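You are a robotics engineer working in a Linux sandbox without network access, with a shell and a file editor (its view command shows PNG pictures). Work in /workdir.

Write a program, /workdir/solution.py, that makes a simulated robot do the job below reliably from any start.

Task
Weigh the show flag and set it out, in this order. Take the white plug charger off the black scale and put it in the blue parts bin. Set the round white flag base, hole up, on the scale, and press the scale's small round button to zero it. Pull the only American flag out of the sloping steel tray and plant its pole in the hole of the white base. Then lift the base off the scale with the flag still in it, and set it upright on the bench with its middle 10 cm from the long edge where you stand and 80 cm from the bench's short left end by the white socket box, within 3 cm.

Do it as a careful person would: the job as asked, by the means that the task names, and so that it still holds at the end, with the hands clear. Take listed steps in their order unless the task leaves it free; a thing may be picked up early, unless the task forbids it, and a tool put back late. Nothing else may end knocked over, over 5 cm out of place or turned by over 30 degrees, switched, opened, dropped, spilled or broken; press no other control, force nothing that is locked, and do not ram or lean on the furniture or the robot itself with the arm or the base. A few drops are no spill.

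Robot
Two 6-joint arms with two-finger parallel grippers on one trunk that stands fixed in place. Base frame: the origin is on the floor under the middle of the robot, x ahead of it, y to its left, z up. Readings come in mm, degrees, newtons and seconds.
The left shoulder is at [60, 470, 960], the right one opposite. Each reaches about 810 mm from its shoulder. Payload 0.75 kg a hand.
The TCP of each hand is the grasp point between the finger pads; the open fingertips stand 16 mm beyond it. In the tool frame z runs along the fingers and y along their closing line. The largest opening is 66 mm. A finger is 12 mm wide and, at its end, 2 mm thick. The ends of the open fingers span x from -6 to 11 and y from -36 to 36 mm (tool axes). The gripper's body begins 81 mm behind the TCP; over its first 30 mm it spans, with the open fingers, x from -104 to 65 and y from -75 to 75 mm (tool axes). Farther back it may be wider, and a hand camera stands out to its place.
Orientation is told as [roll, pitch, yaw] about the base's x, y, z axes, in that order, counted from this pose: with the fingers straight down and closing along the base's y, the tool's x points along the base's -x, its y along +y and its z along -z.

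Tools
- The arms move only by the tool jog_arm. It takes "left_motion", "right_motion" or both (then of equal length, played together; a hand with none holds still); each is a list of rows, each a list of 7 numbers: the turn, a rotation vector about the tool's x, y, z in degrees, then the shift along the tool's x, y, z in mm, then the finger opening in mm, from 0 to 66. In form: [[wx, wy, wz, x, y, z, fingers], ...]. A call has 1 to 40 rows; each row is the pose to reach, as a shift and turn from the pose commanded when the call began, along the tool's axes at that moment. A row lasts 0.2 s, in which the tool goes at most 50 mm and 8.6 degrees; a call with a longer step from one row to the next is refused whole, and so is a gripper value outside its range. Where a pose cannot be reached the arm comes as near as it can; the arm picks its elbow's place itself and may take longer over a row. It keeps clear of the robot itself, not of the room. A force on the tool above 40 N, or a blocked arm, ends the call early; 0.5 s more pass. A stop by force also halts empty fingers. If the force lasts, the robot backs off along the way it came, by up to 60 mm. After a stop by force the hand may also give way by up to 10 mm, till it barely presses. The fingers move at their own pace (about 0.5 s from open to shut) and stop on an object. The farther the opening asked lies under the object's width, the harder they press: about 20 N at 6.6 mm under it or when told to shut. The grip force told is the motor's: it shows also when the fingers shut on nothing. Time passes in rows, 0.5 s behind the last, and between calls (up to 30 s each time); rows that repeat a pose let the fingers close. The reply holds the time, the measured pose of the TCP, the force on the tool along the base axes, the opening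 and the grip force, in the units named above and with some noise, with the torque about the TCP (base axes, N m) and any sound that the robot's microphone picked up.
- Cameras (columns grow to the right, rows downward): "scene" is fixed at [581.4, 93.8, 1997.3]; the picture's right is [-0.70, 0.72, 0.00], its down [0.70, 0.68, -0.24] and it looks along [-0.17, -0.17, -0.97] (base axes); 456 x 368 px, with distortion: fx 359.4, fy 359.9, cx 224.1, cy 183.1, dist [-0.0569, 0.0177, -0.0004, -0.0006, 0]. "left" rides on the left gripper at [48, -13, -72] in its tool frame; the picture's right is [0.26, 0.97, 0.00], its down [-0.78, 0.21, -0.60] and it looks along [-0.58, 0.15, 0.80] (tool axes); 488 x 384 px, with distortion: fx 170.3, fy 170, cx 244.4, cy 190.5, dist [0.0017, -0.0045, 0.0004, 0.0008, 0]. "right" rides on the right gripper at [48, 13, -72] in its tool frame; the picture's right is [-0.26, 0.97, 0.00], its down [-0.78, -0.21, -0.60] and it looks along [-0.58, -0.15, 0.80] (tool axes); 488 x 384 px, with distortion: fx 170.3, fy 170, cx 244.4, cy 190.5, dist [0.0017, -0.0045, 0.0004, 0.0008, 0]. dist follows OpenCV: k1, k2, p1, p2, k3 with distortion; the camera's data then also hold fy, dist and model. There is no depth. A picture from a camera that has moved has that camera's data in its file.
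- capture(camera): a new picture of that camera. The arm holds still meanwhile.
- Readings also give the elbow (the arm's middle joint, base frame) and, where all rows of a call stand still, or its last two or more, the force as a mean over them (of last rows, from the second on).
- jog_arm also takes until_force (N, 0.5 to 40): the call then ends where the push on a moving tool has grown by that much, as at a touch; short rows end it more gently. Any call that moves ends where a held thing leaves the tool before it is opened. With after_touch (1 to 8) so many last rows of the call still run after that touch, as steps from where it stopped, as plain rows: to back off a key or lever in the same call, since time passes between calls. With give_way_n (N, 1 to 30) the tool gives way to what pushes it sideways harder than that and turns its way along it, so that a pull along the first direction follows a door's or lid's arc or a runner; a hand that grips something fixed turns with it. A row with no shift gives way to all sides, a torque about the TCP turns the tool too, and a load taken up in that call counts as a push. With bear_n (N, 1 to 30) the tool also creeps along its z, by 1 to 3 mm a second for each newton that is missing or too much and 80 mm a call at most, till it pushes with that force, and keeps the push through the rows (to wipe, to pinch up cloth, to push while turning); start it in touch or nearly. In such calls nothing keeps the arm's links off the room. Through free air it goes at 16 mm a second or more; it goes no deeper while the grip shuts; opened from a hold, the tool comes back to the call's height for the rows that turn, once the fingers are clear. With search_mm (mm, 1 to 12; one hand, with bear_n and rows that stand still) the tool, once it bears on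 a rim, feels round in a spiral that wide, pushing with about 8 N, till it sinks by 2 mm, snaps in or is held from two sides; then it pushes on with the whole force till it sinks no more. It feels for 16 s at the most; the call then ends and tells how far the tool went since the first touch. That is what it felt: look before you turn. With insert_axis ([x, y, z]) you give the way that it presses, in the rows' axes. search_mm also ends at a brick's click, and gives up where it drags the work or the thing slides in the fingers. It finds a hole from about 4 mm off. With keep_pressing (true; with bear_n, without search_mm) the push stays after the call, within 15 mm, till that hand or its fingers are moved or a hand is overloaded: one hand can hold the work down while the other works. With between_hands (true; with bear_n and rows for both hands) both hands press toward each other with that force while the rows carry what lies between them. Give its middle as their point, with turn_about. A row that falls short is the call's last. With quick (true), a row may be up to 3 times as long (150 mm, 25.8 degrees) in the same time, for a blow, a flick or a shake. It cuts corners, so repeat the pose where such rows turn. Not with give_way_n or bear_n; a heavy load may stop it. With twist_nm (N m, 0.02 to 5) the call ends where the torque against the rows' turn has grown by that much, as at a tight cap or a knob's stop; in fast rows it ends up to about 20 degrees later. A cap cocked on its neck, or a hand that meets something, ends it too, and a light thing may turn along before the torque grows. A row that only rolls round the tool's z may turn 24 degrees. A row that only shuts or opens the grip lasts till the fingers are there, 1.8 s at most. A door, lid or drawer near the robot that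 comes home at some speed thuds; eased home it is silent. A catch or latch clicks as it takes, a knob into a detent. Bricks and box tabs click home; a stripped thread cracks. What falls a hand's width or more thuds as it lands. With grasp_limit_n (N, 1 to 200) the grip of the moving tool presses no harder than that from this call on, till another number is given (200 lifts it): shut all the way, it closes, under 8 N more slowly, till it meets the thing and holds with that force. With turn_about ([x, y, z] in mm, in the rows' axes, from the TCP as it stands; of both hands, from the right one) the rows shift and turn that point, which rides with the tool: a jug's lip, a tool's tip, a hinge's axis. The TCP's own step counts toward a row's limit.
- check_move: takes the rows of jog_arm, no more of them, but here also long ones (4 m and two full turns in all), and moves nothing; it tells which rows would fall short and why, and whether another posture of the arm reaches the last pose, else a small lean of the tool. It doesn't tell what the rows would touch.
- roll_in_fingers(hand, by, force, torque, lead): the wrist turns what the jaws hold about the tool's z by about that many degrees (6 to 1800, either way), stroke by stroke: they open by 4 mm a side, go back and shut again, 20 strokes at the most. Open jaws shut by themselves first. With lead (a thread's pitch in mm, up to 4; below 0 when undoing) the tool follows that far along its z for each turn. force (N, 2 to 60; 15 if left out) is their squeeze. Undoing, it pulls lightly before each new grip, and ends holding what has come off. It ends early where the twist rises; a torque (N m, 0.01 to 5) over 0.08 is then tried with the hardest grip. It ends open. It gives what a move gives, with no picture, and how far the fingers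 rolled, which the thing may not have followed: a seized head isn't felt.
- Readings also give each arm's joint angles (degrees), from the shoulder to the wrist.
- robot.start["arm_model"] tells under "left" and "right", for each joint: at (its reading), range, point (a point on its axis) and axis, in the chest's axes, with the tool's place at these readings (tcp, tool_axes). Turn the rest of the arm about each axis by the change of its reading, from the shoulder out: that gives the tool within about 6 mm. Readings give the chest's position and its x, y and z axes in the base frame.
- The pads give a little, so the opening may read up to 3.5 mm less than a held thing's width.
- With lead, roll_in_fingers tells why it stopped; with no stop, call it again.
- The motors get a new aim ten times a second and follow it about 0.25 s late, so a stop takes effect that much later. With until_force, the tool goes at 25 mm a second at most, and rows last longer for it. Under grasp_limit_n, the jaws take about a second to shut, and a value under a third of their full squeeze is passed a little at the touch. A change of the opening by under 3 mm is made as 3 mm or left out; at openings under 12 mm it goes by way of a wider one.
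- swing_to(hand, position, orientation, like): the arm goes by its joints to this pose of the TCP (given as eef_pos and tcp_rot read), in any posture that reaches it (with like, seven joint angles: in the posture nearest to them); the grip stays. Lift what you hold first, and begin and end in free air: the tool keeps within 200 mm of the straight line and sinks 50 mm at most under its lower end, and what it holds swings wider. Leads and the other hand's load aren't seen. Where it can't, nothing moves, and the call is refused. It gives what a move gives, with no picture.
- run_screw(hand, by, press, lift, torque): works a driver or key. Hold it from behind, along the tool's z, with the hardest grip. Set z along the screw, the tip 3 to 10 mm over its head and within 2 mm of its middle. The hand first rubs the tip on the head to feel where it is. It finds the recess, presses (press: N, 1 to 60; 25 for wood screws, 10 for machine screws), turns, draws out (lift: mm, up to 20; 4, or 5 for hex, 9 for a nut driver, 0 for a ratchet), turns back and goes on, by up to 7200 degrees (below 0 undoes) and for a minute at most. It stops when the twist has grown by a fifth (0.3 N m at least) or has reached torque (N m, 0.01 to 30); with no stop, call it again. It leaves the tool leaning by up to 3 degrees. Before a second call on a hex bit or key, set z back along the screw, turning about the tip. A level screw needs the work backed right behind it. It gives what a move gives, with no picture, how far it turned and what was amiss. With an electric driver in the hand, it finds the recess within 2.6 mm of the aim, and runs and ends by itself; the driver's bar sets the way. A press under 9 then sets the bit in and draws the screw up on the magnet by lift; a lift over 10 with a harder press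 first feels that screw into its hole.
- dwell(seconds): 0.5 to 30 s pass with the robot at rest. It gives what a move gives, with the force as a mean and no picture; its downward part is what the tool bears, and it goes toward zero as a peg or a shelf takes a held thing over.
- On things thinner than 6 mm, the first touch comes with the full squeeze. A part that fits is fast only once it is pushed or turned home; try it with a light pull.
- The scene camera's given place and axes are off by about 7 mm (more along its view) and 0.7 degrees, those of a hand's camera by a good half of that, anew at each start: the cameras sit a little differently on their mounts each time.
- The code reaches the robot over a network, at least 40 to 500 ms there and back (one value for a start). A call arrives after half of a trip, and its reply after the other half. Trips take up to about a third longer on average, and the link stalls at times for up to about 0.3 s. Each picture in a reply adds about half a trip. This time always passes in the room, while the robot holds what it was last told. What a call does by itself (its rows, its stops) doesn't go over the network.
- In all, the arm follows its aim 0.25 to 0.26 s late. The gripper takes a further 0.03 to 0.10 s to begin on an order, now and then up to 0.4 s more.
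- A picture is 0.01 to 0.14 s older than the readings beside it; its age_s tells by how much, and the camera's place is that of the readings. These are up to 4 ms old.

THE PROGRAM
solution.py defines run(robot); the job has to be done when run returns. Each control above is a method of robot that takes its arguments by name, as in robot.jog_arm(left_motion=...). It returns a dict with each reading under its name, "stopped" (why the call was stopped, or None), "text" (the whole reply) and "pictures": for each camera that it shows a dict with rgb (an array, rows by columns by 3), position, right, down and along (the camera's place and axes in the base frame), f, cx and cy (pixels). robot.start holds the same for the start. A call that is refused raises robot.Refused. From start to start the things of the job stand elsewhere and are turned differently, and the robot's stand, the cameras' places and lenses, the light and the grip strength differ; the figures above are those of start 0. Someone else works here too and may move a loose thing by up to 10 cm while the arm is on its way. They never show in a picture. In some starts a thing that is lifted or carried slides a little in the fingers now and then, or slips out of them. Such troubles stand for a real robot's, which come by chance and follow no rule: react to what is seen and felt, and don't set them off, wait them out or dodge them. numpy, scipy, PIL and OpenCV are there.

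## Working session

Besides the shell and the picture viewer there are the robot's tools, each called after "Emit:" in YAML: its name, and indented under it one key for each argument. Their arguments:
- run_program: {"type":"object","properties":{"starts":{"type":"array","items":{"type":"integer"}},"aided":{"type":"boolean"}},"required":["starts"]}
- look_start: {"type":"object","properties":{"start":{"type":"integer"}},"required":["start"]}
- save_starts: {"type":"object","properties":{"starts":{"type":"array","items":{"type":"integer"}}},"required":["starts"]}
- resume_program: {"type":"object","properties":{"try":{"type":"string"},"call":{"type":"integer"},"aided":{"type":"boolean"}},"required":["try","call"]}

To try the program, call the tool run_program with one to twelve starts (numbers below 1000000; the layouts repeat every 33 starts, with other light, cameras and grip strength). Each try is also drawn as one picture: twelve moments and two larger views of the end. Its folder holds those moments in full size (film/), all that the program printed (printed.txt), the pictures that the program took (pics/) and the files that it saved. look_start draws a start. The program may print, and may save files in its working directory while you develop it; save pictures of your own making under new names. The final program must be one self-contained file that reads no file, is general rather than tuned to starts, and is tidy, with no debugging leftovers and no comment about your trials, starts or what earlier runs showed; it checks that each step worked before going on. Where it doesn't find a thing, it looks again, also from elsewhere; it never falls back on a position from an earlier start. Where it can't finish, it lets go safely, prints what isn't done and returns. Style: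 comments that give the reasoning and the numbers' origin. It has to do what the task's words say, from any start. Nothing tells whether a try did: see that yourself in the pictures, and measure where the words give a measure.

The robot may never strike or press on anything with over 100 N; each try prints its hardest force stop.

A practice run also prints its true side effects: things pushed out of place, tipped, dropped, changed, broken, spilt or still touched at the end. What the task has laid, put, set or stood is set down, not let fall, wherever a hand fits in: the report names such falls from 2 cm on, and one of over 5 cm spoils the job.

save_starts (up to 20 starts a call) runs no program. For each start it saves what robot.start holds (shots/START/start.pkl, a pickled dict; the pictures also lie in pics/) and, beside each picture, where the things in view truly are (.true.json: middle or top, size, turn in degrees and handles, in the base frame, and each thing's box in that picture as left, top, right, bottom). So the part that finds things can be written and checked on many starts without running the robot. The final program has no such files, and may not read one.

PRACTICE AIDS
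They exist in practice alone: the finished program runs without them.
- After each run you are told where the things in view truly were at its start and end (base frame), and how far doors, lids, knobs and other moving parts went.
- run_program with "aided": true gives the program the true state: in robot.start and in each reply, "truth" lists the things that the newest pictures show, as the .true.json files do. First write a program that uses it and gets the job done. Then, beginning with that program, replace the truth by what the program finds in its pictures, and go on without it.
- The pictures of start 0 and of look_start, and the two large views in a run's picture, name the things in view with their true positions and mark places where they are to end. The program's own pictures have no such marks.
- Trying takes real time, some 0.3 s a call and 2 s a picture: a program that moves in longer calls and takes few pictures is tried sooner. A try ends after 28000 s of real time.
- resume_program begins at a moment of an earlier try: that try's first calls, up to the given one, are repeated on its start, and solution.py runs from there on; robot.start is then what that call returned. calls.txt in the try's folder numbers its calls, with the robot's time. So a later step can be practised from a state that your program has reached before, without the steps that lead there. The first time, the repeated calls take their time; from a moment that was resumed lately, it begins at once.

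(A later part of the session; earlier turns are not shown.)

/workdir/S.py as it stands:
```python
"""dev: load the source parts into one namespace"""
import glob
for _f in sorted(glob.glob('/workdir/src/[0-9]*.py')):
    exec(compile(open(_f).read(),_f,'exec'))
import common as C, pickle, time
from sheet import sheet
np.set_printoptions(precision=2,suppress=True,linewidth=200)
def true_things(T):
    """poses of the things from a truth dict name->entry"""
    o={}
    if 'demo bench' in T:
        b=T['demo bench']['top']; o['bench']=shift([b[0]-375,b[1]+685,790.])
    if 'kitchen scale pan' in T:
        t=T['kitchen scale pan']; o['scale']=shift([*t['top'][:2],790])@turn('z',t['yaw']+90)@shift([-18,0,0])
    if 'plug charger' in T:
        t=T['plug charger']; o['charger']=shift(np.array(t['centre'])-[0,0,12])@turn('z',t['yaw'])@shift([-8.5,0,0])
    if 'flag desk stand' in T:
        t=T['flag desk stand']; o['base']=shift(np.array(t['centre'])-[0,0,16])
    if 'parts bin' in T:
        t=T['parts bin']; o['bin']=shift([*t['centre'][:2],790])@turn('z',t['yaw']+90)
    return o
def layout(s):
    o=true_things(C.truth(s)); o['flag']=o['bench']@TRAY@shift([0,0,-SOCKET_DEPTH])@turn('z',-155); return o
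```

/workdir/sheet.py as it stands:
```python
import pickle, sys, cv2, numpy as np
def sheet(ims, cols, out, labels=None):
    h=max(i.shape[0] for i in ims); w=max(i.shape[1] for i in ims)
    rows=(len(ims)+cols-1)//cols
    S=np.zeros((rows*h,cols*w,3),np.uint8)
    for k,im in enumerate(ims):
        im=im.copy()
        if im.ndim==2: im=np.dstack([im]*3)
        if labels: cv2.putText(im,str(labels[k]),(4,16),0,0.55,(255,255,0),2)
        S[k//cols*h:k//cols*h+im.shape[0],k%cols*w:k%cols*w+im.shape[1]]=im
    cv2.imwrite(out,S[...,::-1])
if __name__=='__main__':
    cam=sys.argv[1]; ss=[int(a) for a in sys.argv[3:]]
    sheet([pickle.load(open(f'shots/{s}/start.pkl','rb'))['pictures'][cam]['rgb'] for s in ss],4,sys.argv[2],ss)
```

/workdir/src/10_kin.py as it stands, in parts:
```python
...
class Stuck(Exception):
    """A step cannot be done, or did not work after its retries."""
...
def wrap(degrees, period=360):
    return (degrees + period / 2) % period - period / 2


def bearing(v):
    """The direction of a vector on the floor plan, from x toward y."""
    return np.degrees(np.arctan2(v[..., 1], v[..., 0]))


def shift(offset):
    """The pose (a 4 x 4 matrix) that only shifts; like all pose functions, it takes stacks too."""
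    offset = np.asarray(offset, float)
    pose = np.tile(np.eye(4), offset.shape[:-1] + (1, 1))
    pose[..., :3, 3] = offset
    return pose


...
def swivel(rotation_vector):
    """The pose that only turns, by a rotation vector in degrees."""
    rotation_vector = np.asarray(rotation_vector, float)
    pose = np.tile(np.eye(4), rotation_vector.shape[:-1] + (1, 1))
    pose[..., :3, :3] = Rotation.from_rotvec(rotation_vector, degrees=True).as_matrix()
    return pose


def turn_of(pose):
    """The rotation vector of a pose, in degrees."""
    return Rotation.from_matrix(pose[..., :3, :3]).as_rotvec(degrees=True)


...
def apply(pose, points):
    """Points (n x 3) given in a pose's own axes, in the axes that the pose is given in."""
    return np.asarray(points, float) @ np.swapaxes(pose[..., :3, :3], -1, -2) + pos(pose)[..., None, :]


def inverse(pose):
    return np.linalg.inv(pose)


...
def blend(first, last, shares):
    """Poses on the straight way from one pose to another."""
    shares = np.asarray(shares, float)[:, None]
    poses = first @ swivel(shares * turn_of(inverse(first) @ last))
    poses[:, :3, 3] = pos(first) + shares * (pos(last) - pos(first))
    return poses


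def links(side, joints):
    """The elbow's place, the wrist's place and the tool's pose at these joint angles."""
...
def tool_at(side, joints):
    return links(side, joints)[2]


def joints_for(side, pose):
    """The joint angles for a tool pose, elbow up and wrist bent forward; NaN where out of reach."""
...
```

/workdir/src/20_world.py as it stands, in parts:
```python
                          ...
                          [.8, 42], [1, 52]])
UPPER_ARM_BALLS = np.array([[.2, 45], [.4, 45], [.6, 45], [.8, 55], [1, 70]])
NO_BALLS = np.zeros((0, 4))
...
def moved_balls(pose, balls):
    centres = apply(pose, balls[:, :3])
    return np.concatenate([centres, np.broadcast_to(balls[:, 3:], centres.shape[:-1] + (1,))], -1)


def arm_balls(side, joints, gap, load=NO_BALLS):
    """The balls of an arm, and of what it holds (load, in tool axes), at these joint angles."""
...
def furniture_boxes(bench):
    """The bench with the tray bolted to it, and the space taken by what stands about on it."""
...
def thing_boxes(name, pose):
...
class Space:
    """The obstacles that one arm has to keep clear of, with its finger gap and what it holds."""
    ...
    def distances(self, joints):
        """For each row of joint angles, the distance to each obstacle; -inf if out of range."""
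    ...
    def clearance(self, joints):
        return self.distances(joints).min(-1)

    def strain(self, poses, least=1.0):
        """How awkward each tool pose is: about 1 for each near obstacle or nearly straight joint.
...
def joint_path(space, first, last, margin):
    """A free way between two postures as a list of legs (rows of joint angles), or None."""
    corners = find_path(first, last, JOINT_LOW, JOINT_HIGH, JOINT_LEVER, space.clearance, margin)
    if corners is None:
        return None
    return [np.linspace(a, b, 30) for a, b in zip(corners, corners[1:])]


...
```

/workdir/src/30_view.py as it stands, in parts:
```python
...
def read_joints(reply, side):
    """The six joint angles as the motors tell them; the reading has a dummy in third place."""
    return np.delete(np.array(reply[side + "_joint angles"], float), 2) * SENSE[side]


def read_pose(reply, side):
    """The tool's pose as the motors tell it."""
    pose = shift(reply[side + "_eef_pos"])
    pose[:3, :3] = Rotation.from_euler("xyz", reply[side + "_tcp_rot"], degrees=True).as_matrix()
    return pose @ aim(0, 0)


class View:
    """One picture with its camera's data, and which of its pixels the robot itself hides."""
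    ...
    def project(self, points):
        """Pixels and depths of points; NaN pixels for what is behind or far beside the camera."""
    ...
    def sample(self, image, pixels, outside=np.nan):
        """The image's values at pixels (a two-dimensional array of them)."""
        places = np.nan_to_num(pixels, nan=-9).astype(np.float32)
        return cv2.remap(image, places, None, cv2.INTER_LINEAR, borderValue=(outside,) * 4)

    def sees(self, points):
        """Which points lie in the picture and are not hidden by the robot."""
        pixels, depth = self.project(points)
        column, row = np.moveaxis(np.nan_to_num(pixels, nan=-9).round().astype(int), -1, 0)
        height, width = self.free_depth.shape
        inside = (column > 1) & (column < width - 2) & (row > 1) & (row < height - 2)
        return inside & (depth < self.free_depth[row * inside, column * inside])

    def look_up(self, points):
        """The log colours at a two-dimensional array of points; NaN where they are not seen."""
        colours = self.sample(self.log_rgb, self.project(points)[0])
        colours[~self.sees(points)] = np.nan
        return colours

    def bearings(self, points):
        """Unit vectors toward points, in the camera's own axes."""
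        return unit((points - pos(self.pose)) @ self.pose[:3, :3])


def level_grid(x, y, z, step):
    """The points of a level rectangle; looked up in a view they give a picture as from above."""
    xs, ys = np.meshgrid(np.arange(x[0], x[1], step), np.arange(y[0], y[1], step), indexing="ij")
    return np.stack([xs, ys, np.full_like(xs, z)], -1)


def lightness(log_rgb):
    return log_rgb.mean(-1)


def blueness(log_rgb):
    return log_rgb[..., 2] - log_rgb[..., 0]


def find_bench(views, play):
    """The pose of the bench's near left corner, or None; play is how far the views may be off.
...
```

```bash
cd /workdir/src && cat > 40_calib.py <<'E'
# ---------------------------------------------------------------------------------------------
# Calibration: the motors' zeros are off by up to a few degrees, and the cameras sit a little askew
# ---------------------------------------------------------------------------------------------

class Calibration:
    """The errors of the joints' zeros and of the cameras' mounts, found from overlapping pictures."""

    # Per arm: six joints, then its camera's turn and shift. Last the scene camera's turn and shift.
    # The spreads follow the robot's description.
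    SPREAD = np.r_[np.tile([0.5, 0.5, 0.5, 3, 3, 3, 0.35, 0.35, 0.35, 3, 3, 4], 2), [0.7] * 3, 7, 7, 15]

    def __init__(self):
        self.errors = np.zeros(len(self.SPREAD))

    def joint_errors(self, side, errors=None):
        return (self.errors if errors is None else errors)[12 * SIDES.index(side):][:6]

    def camera_poses(self, views, errors=None):
        errors = self.errors if errors is None else errors
        poses = np.array([view.told_pose for view in views])
        for camera, start in (("left", 6), ("right", 18), ("scene", 24)):
            own = [k for k, view in enumerate(views) if view.camera == camera]
            if own and camera in SIDES:
                joints = np.array([views[k].joints for k in own])
                true = tool_at(camera, joints + self.joint_errors(camera, errors))
                poses[own] = true @ inverse(tool_at(camera, joints)) @ poses[own]
            poses[own] = poses[own] @ shift(errors[start + 3:start + 6]) @ swivel(errors[start:start + 3])
        return poses

    def place(self, views):
        for view, pose in zip(views, self.camera_poses(views)):
            view.pose = pose

    def solve(self, views, bench):
        """Fits the errors to the views; tells how far, in mm, the views then still disagree."""
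        x, y = pos(bench)[:2]
        area = (x - 40, x + 620), (y - 1180, y - 150)
        pairs = self._match_corners(views, area)
        if len(pairs) < 60:
            return np.inf
        for scale in (10, 3, 1):
            self._fit(views, lambda poses: self._ray_misses(poses, pairs), scale)
        misses = np.abs(self._ray_misses(self.camera_poses(views), pairs))
        good = pairs[misses < 3]
        for search in (6, 3):
            marks = self._match_grain(views, area, search)
            self._fit(views, lambda poses: np.r_[0.5 * self._ray_misses(poses, good),
                                                 self._mark_misses(poses, marks)], 1)
        return np.median(np.abs(self._ray_misses(self.camera_poses(views), pairs)))

    def _fit(self, views, misses, scale):
        def residuals(errors):
            miss = misses(self.camera_poses(views, errors)) / scale
            return np.r_[np.sign(miss) * np.sqrt(np.log1p(miss * miss)), errors / self.SPREAD]  # Cauchy's loss

        self.errors = least_squares(residuals, self.errors, x_scale=self.SPREAD, max_nfev=25).x
        self.place(views)

    @staticmethod
    def _match_corners(views, area):
        """SIFT features that two views share: rows of both views' numbers and both bearings.

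        Seen as from above, all views have one scale and heading, which makes matching easy.
        """
        step = 1.5
        grid = level_grid(*area, BENCH_TOP + 15, step)
        sift, found = cv2.SIFT_create(contrastThreshold=0.02), []
        for view in views:
            grey = view.sample(cv2.cvtColor(view.rgb, cv2.COLOR_RGB2GRAY), view.project(grid)[0], 0)
            keys, codes = sift.detectAndCompute(grey, cv2.erode(np.uint8(view.sees(grid)), np.ones((9, 9))))
            points = np.array([grid[0, 0] + [key.pt[1] * step, key.pt[0] * step, 0] for key in keys])
            found.append((points, np.array([key.angle for key in keys]), codes))
        pairs = []
        for a, b in itertools.combinations(range(len(views)), 2):
            (points_a, angles_a, codes_a), (points_b, angles_b, codes_b) = found[a], found[b]
            if min(len(points_a), len(points_b)) < 3:
                continue
            for best, second in cv2.BFMatcher().knnMatch(codes_a, codes_b, k=2):
                i, j = best.queryIdx, best.trainIdx
                if (best.distance < 0.7 * second.distance and abs(wrap(angles_a[i] - angles_b[j])) < 25
                        and np.linalg.norm(points_a[i] - points_b[j]) < 90):
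                    pairs.append([a, b, *views[a].bearings(points_a[i]), *views[b].bearings(points_b[j])])
        return np.array(pairs)

    @staticmethod
    def _ray_misses(poses, pairs):
        """By how much the two rays to each shared feature miss each other."""
        a, b = poses[pairs[:, 0].astype(int)], poses[pairs[:, 1].astype(int)]
        across = np.cross(np.einsum("nij,nj->ni", a[:, :3, :3], pairs[:, 2:5]),
                          np.einsum("nij,nj->ni", b[:, :3, :3], pairs[:, 5:8]))
        return ((pos(b) - pos(a)) * across).sum(1) / np.maximum(np.linalg.norm(across, axis=1), 0.15)

    @staticmethod
    def _match_grain(views, area, search):
        """Patches of the bench top's faint mottle in several views: patch number, view, bearing.

        They are known to lie at the bench's height, which the features on other things are not.
        """
        step, half = 1.5, 14
        grid = level_grid(*area, BENCH_TOP, step)
        grains, bare, sharpness = [], [], []
        for view in views:
            colours = view.look_up(grid)
            blur = np.linalg.norm(grid - pos(view.pose), axis=-1) ** 2 / (pos(view.pose)[2] - BENCH_TOP)
            plain = bare_bench(colours) & (blur < 750)
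            weight = cv2.erode(np.uint8(plain), np.ones((5, 5))).astype(np.float32)
            light = np.nan_to_num(lightness(colours)) * weight
            fine, coarse = (cv2.GaussianBlur(light, (0, 0), s) / (cv2.GaussianBlur(weight, (0, 0), s) + 1e-4)
                            for s in (1.3, 7))
            grains.append((fine - coarse) * weight)
            bare.append(cv2.blur(weight, (2 * half + 5,) * 2) > 0.97)
            sharpness.append(-blur)
        marks, edge = [], half + search + 1
        places = itertools.product(range(edge, grid.shape[0] - edge, 18), range(edge, grid.shape[1] - edge, 18))
        for number, (i, j) in enumerate(places):
            seen = [k for k in range(len(views)) if bare[k][i, j]]
            if len(seen) < 2:
                continue
            model = grains[max(seen, key=lambda k: sharpness[k][i, j])][i - half:i + half + 1, j - half:j + half + 1]
            for k in seen:
                fit = cv2.matchTemplate(grains[k][i - edge:i + edge + 1, j - edge:j + edge + 1], model,
                                        cv2.TM_CCOEFF_NORMED)
                a, b = np.unravel_index(fit.argmax(), fit.shape)
                if fit[a, b] > 0.6 and min(a, b) > 0 and max(a, b) < len(fit) - 1:
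                    offset = np.array([summit(fit[:, b], a), summit(fit[a], b), search + 1]) - search - 1
                    marks.append([number, k, *views[k].bearings(grid[i, j] + step * offset)])
        return np.reshape(marks, (-1, 5))

    @staticmethod
    def _mark_misses(poses, marks):
        """How far each view puts a patch from where the views put it on average."""
        cameras, numbers = poses[marks[:, 1].astype(int)], marks[:, 0].astype(int)
        rays = np.einsum("nij,nj->ni", cameras[:, :3, :3], marks[:, 2:])
        spots = pos(cameras) + rays * (BENCH_TOP - pos(cameras)[:, 2:]) / rays[:, 2:]
        counts = np.bincount(numbers)[numbers]
        return np.concatenate([spots[:, k] - np.bincount(numbers, spots[:, k])[numbers] / counts for k in (0, 1)])


def summit(values, index):
    """Where the parabola through a peak of sampled values and its two neighbours has its top."""
    before, top, after = values[index - 1:index + 2]
    return index + 0.5 * (before - after) / min(before - 2 * top + after, -1e-9)


def bare_bench(colours):
    """Which cells of a picture from above show nothing but the bench's top, its commonest colour."""
    light, blue = (cv2.GaussianBlur(image, (0, 0), 1.2) for image in (lightness(colours), blueness(colours)))
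    slope = np.hypot(*np.gradient(light))
    smooth = slope < 0.02
    if not smooth.any():
        return smooth
    brown = smooth & (blue < np.percentile(blue[smooth], 40) + 0.1)
    return smooth & (np.abs(light - np.median(light[brown])) < 0.45) & (np.abs(blue - np.median(blue[brown])) < 0.08)


E
cat > 50_arm.py <<'E'
# ---------------------------------------------------------------------------------------------
# Driving one arm
# ---------------------------------------------------------------------------------------------

WIDE = 66.0                                     # the fingers' largest opening
FAST, GENTLE, SLOW = 40.0, 22.0, 7.0            # top speeds in mm per row; jog_arm allows 50


class Interrupted(Exception):
    """The robot ended a move early: it met something, or what it held has left the fingers."""


class Arm:
    """Moves an arm along planned joint angles in spite of its sag and friction.

    All poses and angles that pass in and out are true ones; only the rows sent are the motors'.
    """

    def __init__(self, side, link):
        self.side, self.link = side, link
        self.gap = link.reply[side + "_finger_gap"]         # as last ordered
        self.command = read_pose(link.reply, side)          # rows count from here
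        self.command_known = False
        self.lag_trim = np.zeros((2, 6))

    @property
    def errors(self):
        return self.link.calibration.joint_errors(self.side)

    @property
    def told_joints(self):
        """From the told pose, which is finer than the told angles, unless that is ambiguous."""
        rough = read_joints(self.link.reply, self.side)
        fine = joints_for(self.side, read_pose(self.link.reply, self.side))
        return fine if np.abs(fine - rough).max() < 4 else rough

    @property
    def joints(self):
        return self.told_joints + self.errors

    @property
    def pose(self):
        return tool_at(self.side, self.joints)

    @property
    def width(self):
        return self.link.reply[self.side + "_finger_gap"]

    def lag_band(self, joints):
        """How far each joint rests from its command after turning forward, and after turning back.

        Measured by stepping each joint to and fro. The shoulder's figure grows with the arm's
        overhang; lag_trim holds what the moves of this run add to the figures.
        """
        elbow, wrist, _ = links(self.side, joints)
        overhang = sum(np.linalg.norm((point - SHOULDER[self.side])[:2]) for point in (elbow, wrist)) / 2
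        band = np.array([[-0.17, 0.4, 0.15, -0.2, -0.2, -0.3],
                         [0.17, 0.83 + 0.0041 * overhang, 0.95, 0.2, 0.4, 0.3]]) + self.lag_trim
        return band[0], np.maximum(band[1], band[0])

    def sync(self):
        """Orders the pose that the arm is in, as an absolute one, so that its command is known."""
        joints = self.told_joints
        joints = joints - np.mean(self.lag_band(joints), 0)
        self.command = tool_at(self.side, joints)
        angles = Rotation.from_matrix((self.command @ aim(0, 0))[:3, :3]).as_euler("xyz", degrees=True)
        self.link.call("swing_to", hand=self.side, position=pos(self.command).tolist(), orientation=angles.tolist(),
                       like=np.insert(joints * SENSE[self.side], 2, 0).tolist())
        self.command_known = True

    def send(self, commands, **options):
        """Plays commanded poses as rows, with more rows put in where a step would be too long."""
        poses = [self.command]
        for pose in commands:
            step = inverse(poses[-1]) @ pose
            count = int(max(np.linalg.norm(pos(step)) / 48, np.linalg.norm(turn_of(step)) / 8.2)) + 1
            poses.extend(blend(poses[-1], pose, np.arange(1, count + 1) / count))
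        for first in range(1, len(poses), 40):
            steps = inverse(self.command) @ np.array(poses[first:first + 40])
            rows = np.c_[turn_of(steps), pos(steps), np.full(len(steps), self.gap)]
            reply = self.link.call("jog_arm", **{self.side + "_motion": rows.tolist()}, **options)
            self.command = self.command @ steps[-1]
            if reply["stopped"]:
                joints = self.told_joints
                self.command = tool_at(self.side, joints - np.mean(self.lag_band(joints), 0))
                self.command_known = False
                raise Interrupted(f"{self.side} arm: {reply['stopped']}")

    def follow(self, leg, speed, learn=False, **options):
        """Goes from where the arm is along a leg of joint angles, easing in and out."""
        leg = np.vstack([self.joints, leg[1:]]) - self.errors
        tools = tool_at(self.side, leg)
        steps = inverse(tools[:-1]) @ tools[1:]
        travel = np.max([np.linalg.norm(pos(steps), axis=1), 6 * np.linalg.norm(turn_of(steps), axis=1),
                         4 * np.abs(np.diff(leg, axis=0)).max(1)], 0)
        along = np.r_[0, np.cumsum(travel + 1e-6)]
        count = int(max(1.6 * along[-1] / speed, np.sqrt(along[-1] / 2))) + 1
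        marks = along[-1] * (1 - np.cos(np.pi * np.arange(count + 1) / count)) / 2
        wanted = np.array([np.interp(marks, along, angles) for angles in leg.T]).T
        # A joint that turns round stands still until its command has crossed the band of lag, so
        # the command crosses it within the first tenth of a degree.
        lag = np.nan_to_num(leg[0] - joints_for(self.side, self.command))
        commands = []
        for before, joints in zip(wanted, wanted[1:]):
            low, high = self.lag_band(joints)
            change = joints - before
            lag = np.where(change > 0, np.maximum(lag - 20 * change, np.minimum(low, lag + 20 * change)),
                           np.minimum(lag - 20 * change, np.maximum(high, lag + 20 * change)))
            commands.append(joints - lag)
        self.send(tool_at(self.side, np.array(commands)), **options)
        if learn:
            at_edge = np.abs(np.array([low, high]) - lag) < 0.02
            gain = np.array([0.5, 0.6, 0.6, 0.2, 0.4, 0.2])     # the roll joints read noisily
            self.lag_trim = np.clip(self.lag_trim + at_edge * gain * (self.told_joints - wanted[-1]), -1, 1)

    def glide(self, pose, speed=SLOW, learn=False, **options):
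        """Takes the tool straight to a pose."""
        leg = joints_for(self.side, blend(self.pose, pose, np.linspace(0, 1, 25)))
        if not np.isfinite(leg).all() or np.abs(np.diff(leg, axis=0)).max() > 25:
            raise Stuck(f"the {self.side} arm has no straight way to {pos(pose).round()}")
        self.follow(leg, speed, learn, **options)

    def settle(self, pose, within=1.5, speed=SLOW):
        """The same, and corrects what the readings then show to be missing."""
        for _ in range(4):
            self.glide(pose, speed, learn=True)
            if np.linalg.norm(pos(self.pose) - pos(pose)) < within:
                break

    def fingers(self, gap, **options):
        self.gap = float(np.clip(gap, 0, WIDE))
        self.send([self.command], **options)


class Link:
    """The calls to the robot, with its latest readings and the calibration that corrects them."""

    def __init__(self, robot):
        self.robot, self.reply, self.calibration = robot, robot.start, Calibration()

    def call(self, name, **arguments):
        self.reply = getattr(self.robot, name)(**arguments)
        return self.reply

    def view(self, camera):
        view = View(camera, self.robot.capture(camera=camera)["pictures"][camera], self.reply)
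        self.calibration.place([view])
        return view


E
cat > 70_cell.py <<'E'
# ---------------------------------------------------------------------------------------------
# The robot in its room: safe moves and looks
# ---------------------------------------------------------------------------------------------

def combos(*axes):
    """All combinations of the values on these axes, as one flat array per axis."""
    return [values.ravel() for values in np.meshgrid(*axes, indexing="ij")]


def pointing(target, azimuth, tilt, distance, roll=0.0):
    """Tool poses that point at a target, which the hand's camera then sees just clear of the fingers."""
    distance = np.asarray(distance, float)
    return shift(target) @ aim(azimuth, tilt, roll) @ shift(np.stack([0 * distance - 8, 0 * distance, -distance], -1))


class Cell:
    """Both arms, and what is known of the things around them."""

    def __init__(self, robot):
        self.link = Link(robot)
        self.arms = {side: Arm(side, self.link) for side in SIDES}
        self.bench = None
        self.things = {}            # name: pose, of what stands free
        self.held = {}              # side: {name: pose in tool axes}

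    def space(self, side, without=(), gap=None, alone=False):
        """The obstacles for an arm; alone leaves out the other arm, which can be moved away."""
        boxes = furniture_boxes(self.bench)
        for name, pose in self.things.items():
            if name not in without:
                boxes += thing_boxes(name, pose)
        if "scale" not in self.things:
            # Until the things are found, the tray's place is rough too, and the flag stands in it.
            boxes += [box(self.bench, (-40, 400), (-1000, -150), (0, 70)),
                      box(self.bench @ TRAY, (-125, 25), (-110, 25), (0, 260))]
        other = self.arms[OTHER[side]]
        balls = NO_BALLS if alone else arm_balls(other.side, other.joints, other.width, self.load(other.side))
        return Space(side, self.arms[side].width if gap is None else gap, boxes, balls, self.load(side))

    def load(self, side):
        return np.vstack([NO_BALLS] + [moved_balls(pose, THING_BALLS[name])
                                       for name, pose in self.held.get(side, {}).items()])

    def travel(self, side, pose, margin=22.0, speed=FAST):
        """Takes a hand to a pose by any free way."""
        arm = self.arms[side]
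        if not arm.command_known:
            arm.sync()
        goal = joints_for(side, pose)
        for room in (margin, 0.7 * margin, 0.4 * margin):
            legs = joint_path(self.space(side), np.clip(arm.joints, JOINT_LOW, JOINT_HIGH), goal, room)
            if legs:
                for leg in legs:
                    arm.follow(leg, speed if room == margin else GENTLE)
                return
        raise Stuck(f"the {side} arm finds no free way to {pos(pose).round()}")

    def survey_poses(self, side, count, rng):
        """Poses that look at the bench's front strip, with the wrist bent in many different ways."""
        tries = 4000
        spots = apply(self.bench, rng.uniform([60, -860, 0], [380, -400, 0], (tries, 3)))
        distance = rng.uniform(130, 380, tries)
        poses = pointing(spots, bearing(spots - SHOULDER[side]) + rng.uniform(-70, 70, tries),
                         rng.uniform(-15, 50, tries), distance, rng.uniform(-150, 150, tries))
        joints = joints_for(side, poses)
        free = (self.space(side, alone=True).clearance(joints) > 55) & (joints[:, 4] > 25) & (joints[:, 2] > 30)
        free &= (np.abs(joints[:, 3]) < 110) & (np.abs(joints[:, 5]) < 150)
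        if free.sum() < count:
            raise Stuck(f"the {side} hand has too few places to look from")
        poses, joints, worth = poses[free], joints[free], distance[free] ** -0.7
        spread = joints / [25, 30, 50, 45, 30, 70]
        chosen = [int(np.argmax(worth))]
        while len(chosen) < count:
            chosen.append(int(np.argmax(cdist(spread, spread[chosen]).min(1) * worth)))
        tour, here = [], self.arms[side].joints
        while chosen:
            chosen.sort(key=lambda k: -np.linalg.norm((joints[k] - here) * JOINT_LEVER))
            tour.append(chosen.pop())
            here = joints[tour[-1]]
        return poses[tour]

    def park(self, side):
        """Folds an arm up above its shoulder, turned a little outward, away from the other's work."""
        outward = 1 if side == "left" else -1
        self.travel(side, tool_at(side, [10 * outward, -38, 95, 0, 100, 0]), margin=35)


E
cat > /workdir/build.py <<'E'
import glob, sys
src=''.join(open(f).read() for f in sorted(glob.glob('/workdir/src/[0-9]*.py')))
for extra in sys.argv[1:]:
    src+='\n\n'+open(f'/workdir/dev/{extra}.py').read()
open('/workdir/solution.py','w').write(src.rstrip()+'\n')
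E
cat > /workdir/dev/log.py <<'E'
import pickle as _pk, traceback as _tb, time as _tm
class _Logger:
    def __init__(s, robot):
        s._r = robot; s.start = robot.start; s.Refused = robot.Refused; s.log = [('start', None, robot.start)]; s.marks=[]
    def __getattr__(s, name):
        def f(**k):
            r = getattr(s._r, name)(**k); s.log.append((name, k, r))
            if r.get('stopped'): print('   [%d] STOP' % (len(s.log)-1), r['stopped'])
            for line in r.get('text', '').split('\n'):
                if line.split(':')[0].replace('left', '').replace('right', '') not in ('t', '_eef_pos', '_tcp_rot', '_ft_force', '_wrist_torque', '_finger_gap', '_gripper_force', '_joint angles', '_elbow', 'chest position', 'chest axes', " joints allow a turn about the tool's z of", '') and name != 'capture':
                    print('   [%d] %s' % (len(s.log)-1, line[:260]))
            return r
        return f
_run = run
def run(robot):
    np.set_printoptions(precision=2, suppress=True, linewidth=200)
    p = _Logger(robot); t0=_tm.process_time()
    try: _run(p)
    except Exception: _tb.print_exc(file=__import__('sys').stdout)
    finally:
        print('calls', len(p.log)-1, 'pics', sum(n=='capture' for n,_,_ in p.log), 'cpu %.0f' % (_tm.process_time()-t0))
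        _pk.dump(p.log, open('log.pkl', 'wb'))
E
cat > /workdir/dev/t1.py <<'E'
def run(robot):
    c = Cell(robot)
    scene = View('scene', robot.start['pictures']['scene'], robot.start)
    c.bench = find_bench([scene], 25)
    print(pos(c.bench))
    rng = np.random.default_rng(0)
    c.park('left')
    for side in ('right', 'left'):
        views = []
        for k in range(2):
            for pose in c.survey_poses(side, 10, rng):
                c.travel(side, pose, 50)
                print(side, (c.arms[side].joints - joints_for(side, pose)).round(1), joints_for(side, pose).round())
                views.append(c.link.view(side))
        if side == 'left':
            for x in (300, 550):
                az,tilt,d = combos(np.arange(-90,91,15),[0,15,30,45],[250,320,400,480])
                P = pointing(apply(c.bench, [[x,0,0]])[0], az, tilt, d)
                s = c.space(side).strain(P, 55) + d/200
                c.travel(side, P[s.argmin()], 50); c.link.view(side)
        c.park(side)
    c.link.view('scene')
E
cd /workdir && python - <<'E'
from S import *
class R:
    start=C.load(0)
for s in (0,1,11,20):
    R.start=C.load(s); c=Cell(R); c.bench=layout(s)['bench']
    for side in SIDES:
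        t=time.time(); P=c.survey_poses(side,10,np.random.default_rng(0)); q=joints_for(side,P); print(s,side,time.time()-t,c.space(side).clearance(np.array([[10*(1 if side=='left' else -1),-38,95,0,100,0],c.arms[side].joints])), pos(tool_at(side,[10,-38,95,0,100,0])))
        if s<2: print(np.c_[q,pos(P)].round())
E
```

```text
Traceback (most recent call last):
  File "<stdin>", line 7, in <module>
  File "/workdir/src/70_cell.py", line 69, in survey_poses
    raise Stuck(f"the {side} hand has too few places to look from")
S.Stuck: the left hand has too few places to look from
```

```bash
cd /workdir && sed -i 's/\[.8, 55\], \[1, 70\]\])/[.8, 50], [1, 55]])/' src/20_world.py && python - <<'E'
from S import *
class R:
    start=C.load(0)
for s in (0,1,11,20):
    R.start=C.load(s); c=Cell(R); c.bench=layout(s)['bench']
    for side in SIDES:
        t=time.time(); P=c.survey_poses(side,10,np.random.default_rng(0)); q=joints_for(side,P); print(s,side,time.time()-t,c.space(side).clearance(np.array([[10*(1 if side=='left' else -1),-38,95,0,100,0],c.arms[side].joints])), pos(tool_at(side,[10,-38,95,0,100,0])))
        if s in(0,11): print(np.c_[q,pos(P)].round())
E
```

```text
0 left 0.10051298141479492 [ 70. -inf] [ 248.98  503.32 1212.54]
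[[ -48.   30.   68.   18.   73. -136.  459.  114.  961.]
 [ -19.   49.   37.    1.   90.    5.  608.  286.  933.]
 [ -55.   41.   40.   12.  106.  142.  385.   74.  994.]
 [ -20.   15.   92.   -0.   71.  150.  463.  323.  947.]
 [ -54.    3.  113.   23.   51.   11.  344.  187.  944.]
 [ -79.  -16.  146.   54.   68.  144.  242.  309.  942.]
 [ -45.  -31.  151.   51.   49. -148.  301.  392.  951.]
 [  -2.    1.  112.   -1.   66.  -87.  404.  451.  941.]
 [ -18.  -17.  145.  -71.   30.   69.  337.  283.  947.]
 [  31.  -32.  145.  -42.   59.  140.  303.  484.  972.]]
0 right 0.021352529525756836 [70.   56.97] [ 248.98 -436.68 1212.54]
[[  42.   33.   53.   13.   55.  118.  513.  -19. 1052.]
 [  55.   28.   32.    0.  103.   31.  355.  -53. 1154.]
 [  65.   53.   33.   -3.   58.  -29.  360.  153.  947.]
 [  76.   53.   38.  -42.   93.  121.  324.   45.  943.]
 [  84.   29.   82.  -53.   68.   72.  259.   20.  954.]
 [  89.   21.   90.  -48.   69.  -49.  206.   -6.  974.]
 [  63.   30.   77.  -21.   33.   25.  376.   62.  951.]
 [  63.   31.   69.   -5.   55. -120.  341.   43.  956.]
 [  72.  -23.  130.  -31.   30.  -84.  222. -138. 1037.]
 [  67.  -24.  126.  -25.   37.  110.  251. -159. 1056.]]
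1 left 0.06036734580993652 [70.   62.84] [ 248.98  503.32 1212.54]
1 right 0.05179119110107422 [70. 70.] [ 248.98 -436.68 1212.54]
11 left 0.021657228469848633 [70.   61.89] [ 248.98  503.32 1212.54]
[[ -48.   30.   66.  -32.   57.  -63.  386.  -33. 1004.]
 [ -60.   36.   56.    8.   73. -146.  369.  -18.  966.]
 [ -67.   47.   45.   33.   79.  -50.  386.  -37.  948.]
 [ -77.   51.   38.   39.   81.   34.  317.  -91.  954.]
 [ -77.   29.   70.   22.   55.  101.  251.  -86.  981.]
 [ -62.   19.   89.    8.   47.   24.  323.   18.  950.]
 [ -64.   15.   97.   30.   33.  -71.  345.   14.  971.]
 [ -92.   14.  104.   59.   53.  -44.  184.    2.  972.]
 [ -96.   30.   68.   47.   76. -126.  148.  -69. 1004.]
 [ -48.   34.   50.  -11.   87.   97.  400.   42. 1019.]]
11 right 0.10536003112792969 [70. 70.] [ 248.98 -436.68 1212.54]
[[   6.   21.   87.   -0.   67.   20.  527. -419.  933.]
 [  11.   49.   36.    4.  107.  -35.  571. -356.  940.]
 [  59.   41.   51.   -1.   87.  -89.  345.   -7.  941.]
 [  59.   26.   77.  -21.   69.  136.  381.  -74.  946.]
 [  16.  -14.  131.   -7.   43.  140.  376. -397.  947.]
 [  45.  -26.  145.  -10.   26.  -19.  280. -269.  947.]
 [  35.   -1.  124.   52.   34. -135.  347. -164.  951.]
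 [  73.  -43.  153.  -45.   58.  117.  226. -331.  969.]
 [  88.  -59.  160.  -43.   88. -144.  199. -428.  965.]
 [ -82.  -60.  147.   44.  103.  -10.  198. -483. 1035.]]
20 left 0.06647300720214844 [70. 70.] [ 248.98  503.32 1212.54]
20 right 0.019412755966186523 [ 70. -inf] [ 248.98 -436.68 1212.54]
```

```bash
cd /workdir && sed -i 's/free &= (np.abs(joints\[:, 3\]) < 110) & (np.abs(joints\[:, 5\]) < 150)/free \&= (np.abs(joints) < [80, 70, 145, 110, 115, 150]).all(1) \& (joints[:, 1] > -35)/' src/70_cell.py && python build.py t1 log && python -c "import solution"
```

```text
(no output)
```

Emit:
run_program:
  starts: [0,2]
  aided: true

```text
start 0: the program ran to its end; ended at 340 s after 108 calls; force stops 0; side effects: none; picture: runs/008_start0/film.png
truly, at the start (base frame, mm): plug charger middle [569.0, 220.0, 820.0], turned 90.0 degrees; parts bin middle [487.0, 383.0, 822.0], turned -86.0 degrees; flag desk stand middle [533.0, 37.0, 806.0], turned 59.0 degrees; kitchen scale pan top [597.0, 200.0, 808.0], turned -90.0 degrees; kitchen scale tare button middle [493.0, 145.0, 809.0], slid to -0.0 (shut 0.0, open 2.0); small american flag middle [539.0, -280.0, 1082.0], turned -57.0 degrees; white stand's hole top [533.0, 37.0, 797.0], turned 59.0 degrees; demo bench top [710.0, 160.0, 790.0], turned 90.0 degrees; flag cloth middle [500.0, -328.0, 1110.0], its own corners [[541.0, -286.0, 1093.0], [463.0, -361.0, 1035.0], [428.0, -297.0, 1094.0], [540.0, -310.0, 1191.0]], 41% lying open; locating pin middle [524.0, -418.0, 951.0], turned 90.0 degrees; locating pin middle [524.0, -434.0, 947.0], turned 90.0 degrees; locating pin middle [524.0, -450.0, 943.0], turned 90.0 degrees; locating pin middle [524.0, -466.0, 939.0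], turned 90.0 degrees; locating pin middle [524.0, -482.0, 934.0], turned 90.0 degrees; locating pin middle [557.0, -354.0, 968.0], turned 90.0 degrees
truly, at the end (base frame, mm): plug charger middle [569.0, 220.0, 820.0], turned 90.0 degrees; parts bin middle [487.0, 383.0, 822.0], turned -86.0 degrees; flag desk stand middle [533.0, 37.0, 806.0], turned 59.0 degrees; kitchen scale pan top [597.0, 200.0, 808.0], turned -90.0 degrees; kitchen scale tare button middle [493.0, 145.0, 809.0], slid to -0.0 (shut 0.0, open 2.0); small american flag middle [539.0, -280.0, 1082.0], turned -57.0 degrees; white stand's hole top [533.0, 37.0, 797.0], turned 59.0 degrees; demo bench top [710.0, 160.0, 790.0], turned 90.0 degrees; turntable plate middle [699.0, 549.0, 832.0], turned to 0.3 degrees (shut 0.0, open 360.0); flag cloth middle [724.0, 758.0, 968.0], its own corners [[765.0, 773.0, 949.0], [690.0, 735.0, 889.0], [683.0, 823.0, 940.0], [762.0, 770.0, 1050.0]], 37% lying open; display turntable middle [713.0, 549.0, 809.0], turned 89.0 degrees; display turntable plug middle [605.0, 779.0, 880.0], turned 0.0 degrees; sponge bowl middle [410.0, 575.0, 815.0], turned 90.0 degrees; flag cloth middle [500.0, -328.0, 1110.0], its own corners [[541.0, -286.0, 1093.0], [463.0, -361.0, 1035.0], [428.0, -297.0, 1094.0], [540.0, -310.0, 1191.0]], 41% lying open; small checkered flag middle [766.0, 777.0, 937.0], turned -90.0 degrees; degreaser spray middle [410.0, 750.0, 925.0], turned -70.0 degrees
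truly, parts that move: kitchen scale tare button slides from 0 (shut) to 2 (open) mm: -0 at the start, -0 to -0 on the way, -0 at the end; degreaser spray trigger turns from 0 (shut) to 20 (open) degrees: -0 at the start, -0 to -0 on the way, -0 at the end; turntable plate turns from 0 (shut) to 360 (open) degrees: 0.3 at the start, 0.3 to 0.3 on the way, 0.3 at the end
] [  53.   29.   60.    5.   58. -138.]
right [-0.  -0.1  0.3 -0.1 -0.5  0.2] [ 69.  31.  73. -27.  36. -82.]
right [ 0.  -0.  -0.3 -0.2 -0.1  0.3] [62. 42. 57.  7. 32. 25.]
right [-0.2  0.1 -0.4 -0.   0.3 -0.4] [51. 45. 43.  3. 79. 15.]
right [-0.   0.1 -0.7  0.4  0.3 -0. ] [ 63.  49.  39. -37.  81. -58.]
right [-0.   0.7 -0.3  0.   0.5 -0.3] [ 52.  40.  41.   0.  90. 148.]
right [ 0.1  0.7 -0.4  0.2 -0.  -0.2] [ 73.  35.  66. -31.  57. 131.]
right [ 0.   0.7 -0.4  0.   0.6 -0.1] [55.  7. 87. -1. 60. -5.]
right [-0.  -0.5 -0.3  0.3  0.   0.1] [ 76.  15. 105. -56.  45. -25.]
right [-0.1 -0.3  0.   0.3 -0.3  0. ] [ 74. -31. 138. -44.  38. 141.]
left [-0.  -0.6  0.   0.2 -0.3  0. ] [  30.  -23.  140.  -48.   69. -106.]
left [ 0.  -0.4  0.  -0.   0.   0.6] [-20. -11. 133.  -1.  27.   6.]
left [ 0.1 -0.3 -0.4 -0.2 -0.2  0.3] [-16.   5. 109.  -0.  66. 117.]
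left [ 0.1 -0.2 -0.3 -0.1 -0.  -0.1] [ -9.  10.  99.  -3.  76. -76.]
left [-0.2 -0.1 -0.2  0.3 -0.2 -0.2] [-45.  24.  80.   1.  64.  -3.]
left [-0.   0.2  0.2  0.1 -0.4 -0.4] [-58.   5. 113.  19.  29. -59.]
left [ 0.   0.  -0.4 -0.4 -0.1  0.1] [-79.  31.  75.  42.  90. -16.]
left [-0.1 -0.1  0.1  0.1 -0.4  0. ] [ -41.   41.   52.   -3.   86. -149.]
left [-0.   0.2 -0.2 -0.  -0.2  0.1] [-6. 48. 38. -3. 97. 23.]
left [-0.1  0.4 -0.3 -0.  -0.1 -0.1] [-39.  42.  49.  -6.  84. 128.]
left [-0.   0.1  0.2  0.  -0.4  0. ] [-32.  27.  76.  -0.  76. 144.]
left [ 0.   0.2 -0.5 -0.   0.5  0.1] [-11.  43.  48.  -3.  83.  -2.]
left [-0.   0.1 -0.4  0.1 -0.3 -0.1] [ -42.   42.   46.   -1.  104. -146.]
left [ 0.1  0.3 -0.4 -0.1  0.1  0.2] [-41.  15.  96.  15.  60. -61.]
left [-0.1  0.2 -0.2  0.1 -0.1 -0.4] [-21.  -8. 123.   2.  44.  69.]
left [ 0.  -0.2 -0.4  0.1  0.3 -0. ] [ -2.  -1. 115. -20.  54. -37.]
left [ 0.1  0.1 -0.2  0.2 -0.3  0.1] [  7. -11. 133. -49.  48. 140.]
left [-0.3 -0.6 -0.3  0.3 -0.3 -0.3] [ 61. -27. 126. -40.  93.  33.]
left [ 0.1 -0.3 -0.4 -0.2 -0.4  0.1] [-70. -10. 131.  48.  71. 128.]
left [ 0.4 -0.1 -0.1 -0.1 -0.3  0.4] [-70. -14. 144.  61.  48. -72.]
Traceback (most recent call last):
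  File "solution.py", line 962, in run
    try: _run(p)
         ~~~~^^^
  File "solution.py", line 940, in run
    c.travel(side, P[s.argmin()], 50); c.link.view(side)
    ~~~~~~~~^^^^^^^^^^^^^^^^^^^^^^^^^
  File "solution.py", line 887, in travel
    raise Stuck(f"the {side} arm finds no free way to {pos(pose).round()}")
<run_path>.Stuck: the left arm finds no free way to [ 892.  807. 1040.]
calls 108 pics 41 cpu 2

start 2: the program ran to its end; ended at 26 s after 12 calls; force stops 1, the hardest at 40 N; side effects: none; picture: runs/008_start2/film.png
truly, at the start (base frame, mm): plug charger middle [446.0, 120.0, 820.0], turned 90.0 degrees; parts bin middle [390.0, 308.0, 822.0], turned 102.0 degrees; flag desk stand middle [622.0, -69.0, 806.0], turned 126.0 degrees; kitchen scale pan top [474.0, 100.0, 808.0], turned -90.0 degrees; kitchen scale tare button middle [370.0, 45.0, 809.0], slid to -0.0 (shut 0.0, open 2.0); small american flag middle [539.0, -380.0, 1082.0], turned -57.0 degrees; white stand's hole top [622.0, -69.0, 797.0], turned 126.0 degrees; demo bench top [710.0, 60.0, 790.0], turned 90.0 degrees; flag cloth middle [500.0, -428.0, 1110.0], its own corners [[541.0, -386.0, 1093.0], [463.0, -461.0, 1035.0], [428.0, -397.0, 1094.0], [540.0, -410.0, 1191.0]], 41% lying open; degreaser spray middle [410.0, 650.0, 925.0], turned -70.0 degrees; sponge bowl middle [410.0, 475.0, 815.0], turned 90.0 degrees; washer middle [361.0, 324.0, 795.0], turned -168.0 degrees; nut middle [405.0, 334.0, 798.0], turned -168.0 degrees; bolt middle [393.0, 293.0, 803.0], turned -168.0 degrees
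truly, at the end (base frame, mm): plug charger middle [446.0, 120.0, 820.0], turned 90.0 degrees; parts bin middle [390.0, 308.0, 822.0], turned 102.0 degrees; flag desk stand middle [622.0, -69.0, 806.0], turned 126.0 degrees; kitchen scale pan top [474.0, 100.0, 808.0], turned -90.0 degrees; kitchen scale tare button middle [370.0, 45.0, 809.0], slid to -0.0 (shut 0.0, open 2.0); small american flag middle [539.0, -380.0, 1082.0], turned -57.0 degrees; white stand's hole top [622.0, -69.0, 797.0], turned 126.0 degrees; demo bench top [710.0, 60.0, 790.0], turned 90.0 degrees; kitchen scale middle [456.0, 100.0, 799.0], turned -90.0 degrees; bolt middle [393.0, 293.0, 803.0], turned -168.0 degrees; washer middle [361.0, 324.0, 795.0], turned -168.0 degrees; nut middle [405.0, 334.0, 798.0], turned -168.0 degrees; locating pin middle [752.0, 79.0, 845.0], turned 90.0 degrees; locating pin middle [752.0, 97.0, 845.0], turned 90.0 degrees; degreaser spray middle [410.0, 650.0, 925.0], turned -70.0 degrees; pin block middle [770.0, 70.0, 803.0], turned 90.0 degrees
truly, parts that move: kitchen scale tare button slides from 0 (shut) to 2 (open) mm: -0 at the start, -0 to -0 on the way, -0 at the end
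[310. 720. 790.]
right [-0.  -0.3 -0.1  0.1 -0.3  0.2] [ 56.  15.  85. -18.  71. 124.]
right [-0.  -0.  -0.1  0.2 -0.3 -0.1] [ 60.  38.  68. -50.  48.  47.]
right [ 0.1 -0.3  0.5  0.1 -0.4  0.1] [ 68.  45.  41. -19.  86.  18.]
right [-0.1  0.3 -0.3  0.2 -0.1 -0.1] [ 61.  49.  34.  -3.  89. 138.]
   [12] STOP stopped in row 5 (right hand): the force on the tool passed its limit at 40 N (the readings are from after the stop); the commanded pose is now the measured one
   [12] stops so far: 1, the hardest at 40 N
   [12] stopped in row 5 (right hand): the force on the tool passed its limit at 40 N (the readings are from after the stop); the commanded pose is now the measured one
Traceback (most recent call last):
  File "solution.py", line 962, in run
    try: _run(p)
         ~~~~^^^
  File "solution.py", line 932, in run
    c.travel(side, pose, 50)
    ~~~~~~~~^^^^^^^^^^^^^^^^
  File "solution.py", line 885, in travel
    arm.follow(leg, speed if room == margin else GENTLE)
    ~~~~~~~~~~^^^^^^^^^^^^^^^^^^^^^^^^^^^^^^^^^^^^^^^^^^
  File "solution.py", line 791, in follow
    self.send(tool_at(self.side, np.array(commands)), **options)
    ~~~~~~~~~^^^^^^^^^^^^^^^^^^^^^^^^^^^^^^^^^^^^^^^^^^^^^^^^^^^
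  File "solution.py", line 768, in send
    raise Interrupted(f"{self.side} arm: {reply['stopped']}")
<run_path>.Interrupted: right arm: stopped in row 5 (right hand): the force on the tool passed its limit at 40 N (the readings are from after the stop); the commanded pose is now the measured one
calls 12 pics 4 cpu 0
```

```bash
cd /workdir && cat >> common.py <<'E'
def rlog(n,s): return pickle.load(open(f'/workdir/runs/{n:03d}_start{s}/log.pkl','rb'))
E
python - <<'E'
from S import *
L=C.rlog(8,2)
for i in (8,10,12): print(i,L[i][0],L[i][2]['t'],L[i][2]['right_joint angles'],L[i][2]['right_eef_pos'],L[i][2]['right_ft_force'],L[i][2]['right_wrist_torque'])
print(L[12][2]['text'])
rows=np.array(L[12][1]['right_motion']); print(rows[:8], len(rows))
T=read_pose(L[10][2],'right'); P=T@shift(rows[:,3:6])@swivel(rows[:,:3]); print(np.c_[joints_for('right',P),pos(P)])
class R: start=L[12][2]
c=Cell(R); c.bench=layout(2)['bench']; print(c.space('right').distances(c.arms['right'].joints).round())
E
```

```text
8 jog_arm 17.3 [68.6, 44.8, 0.0, 41.1, -18.6, 86.3, 17.8] [330.8, 46.1, 965.1] [-8.0, -24.2, -5.7] [0.3, -0.28, 0.09]
10 jog_arm 24.5 [60.5, 49.7, 0.0, 34.0, -3.0, 88.8, 137.8] [360.4, 39.8, 944.1] [1.2, 3.9, 2.4] [-0.12, -0.07, 0.03]
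12 jog_arm 26.4 [57.7, 48.4, 0.0, 36.5, 0.5, 84.3, 131.0] [379.1, 38.0, 944.4] [-13.4, -23.3, -4.4] [0.26, -0.03, 0.04]
t: 26.4
left_eef_pos: [245.9, 503.5, 1215.0]
left_tcp_rot: [-0.2, -23.9, 10.7]
left_ft_force: [0.2, 0.1, 1.7]
left_wrist_torque: [-0.01, 0.03, -0.03]
left_finger_gap: 66.0
left_gripper_force: 0.1
left_joint angles: [-10.3, -38.7, 0.0, 95.0, 0.1, 99.9, 0.3]
left_elbow: [-78.8, 444.9, 1230.9]
right_eef_pos: [379.1, 38.0, 944.4]
right_tcp_rot: [7.7, 7.4, -72.9]
right_ft_force: [-13.4, -23.3, -4.4]
right_wrist_torque: [0.26, -0.03, 0.04]
right_finger_gap: 66.0
right_gripper_force: 0.0
right_joint angles: [57.7, 48.4, 0.0, 36.5, 0.5, 84.3, 131.0]
right_elbow: [200.9, -247.1, 1113.9]
right joints allow a turn about the tool's z of: [40.0, -300.0]
chest position: [0.0, 0.0, 960.1]
chest axes: [[1.0, 0.0, 0.0], [0.0, 1.0, 0.0], [0.0, 0.0, 1.0]]
stops so far: 1, the hardest at 40 N
stopped in row 5 (right hand): the force on the tool passed its limit at 40 N (the readings are from after the stop); the commanded pose is now the measured one
[[ -1.18   2.13  -1.08   1.13   5.12 -15.65  66.  ]
 [ -1.14   3.64  -2.51  -1.6   11.97 -13.91  66.  ]
 [ -1.3    6.09  -4.71  -6.42  23.15 -11.45  66.  ]
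 [ -1.95   9.37  -7.44 -13.74  38.34  -8.83  66.  ]
 [ -3.39  13.18 -10.36 -23.99  56.97  -6.72  66.  ]
 [ -5.83  17.09 -13.14 -37.52  78.14  -5.66  66.  ]
 [ -9.24  20.58 -15.47 -54.17 100.36  -5.87  66.  ]
 [-13.2   23.2  -17.19 -72.86 121.67  -7.14  66.  ]] 12
[[ 60.09  47.8   34.62  -2.4   87.7  136.22 363.38  40.62 960.31]
 [ 58.98  47.38  35.71  -1.09  85.95 133.67 370.81  39.57 959.29]
 [ 57.18  46.68  37.51   1.05  83.1  129.52 382.99  37.46 957.98]
 [ 54.75  45.72  39.97   3.92  79.24 123.93 399.62  33.8  956.87]
 [ 51.81  44.55  42.97   7.4   74.55 117.18 420.17  27.95 956.52]
 [ 48.53  43.22  46.35  11.27  69.3  109.66 443.79  19.36 957.32]
 [ 45.14  41.83  49.87  15.26  63.85 101.9  468.98   7.86 959.33]
 [ 41.92  40.5   53.24  19.04  58.65  94.54 493.61  -5.92 962.15]
 [ 39.15  39.35  56.14  22.28  54.18  88.23 515.21 -20.26 965.12]
 [ 37.11  38.5   58.28  24.65  50.88  83.58 531.25 -32.42 967.52]
 [ 35.87  37.98  59.58  26.09  48.87  80.78 540.97 -40.49 969.03]
 [ 35.46  37.81  60.02  26.57  48.2   79.83 544.25 -43.33 969.55]]
[134. 180. 116. 122. 100. 101. 320. 327. 329. 326. 476. 359. 358.  70.  64. 188. 423.]
```

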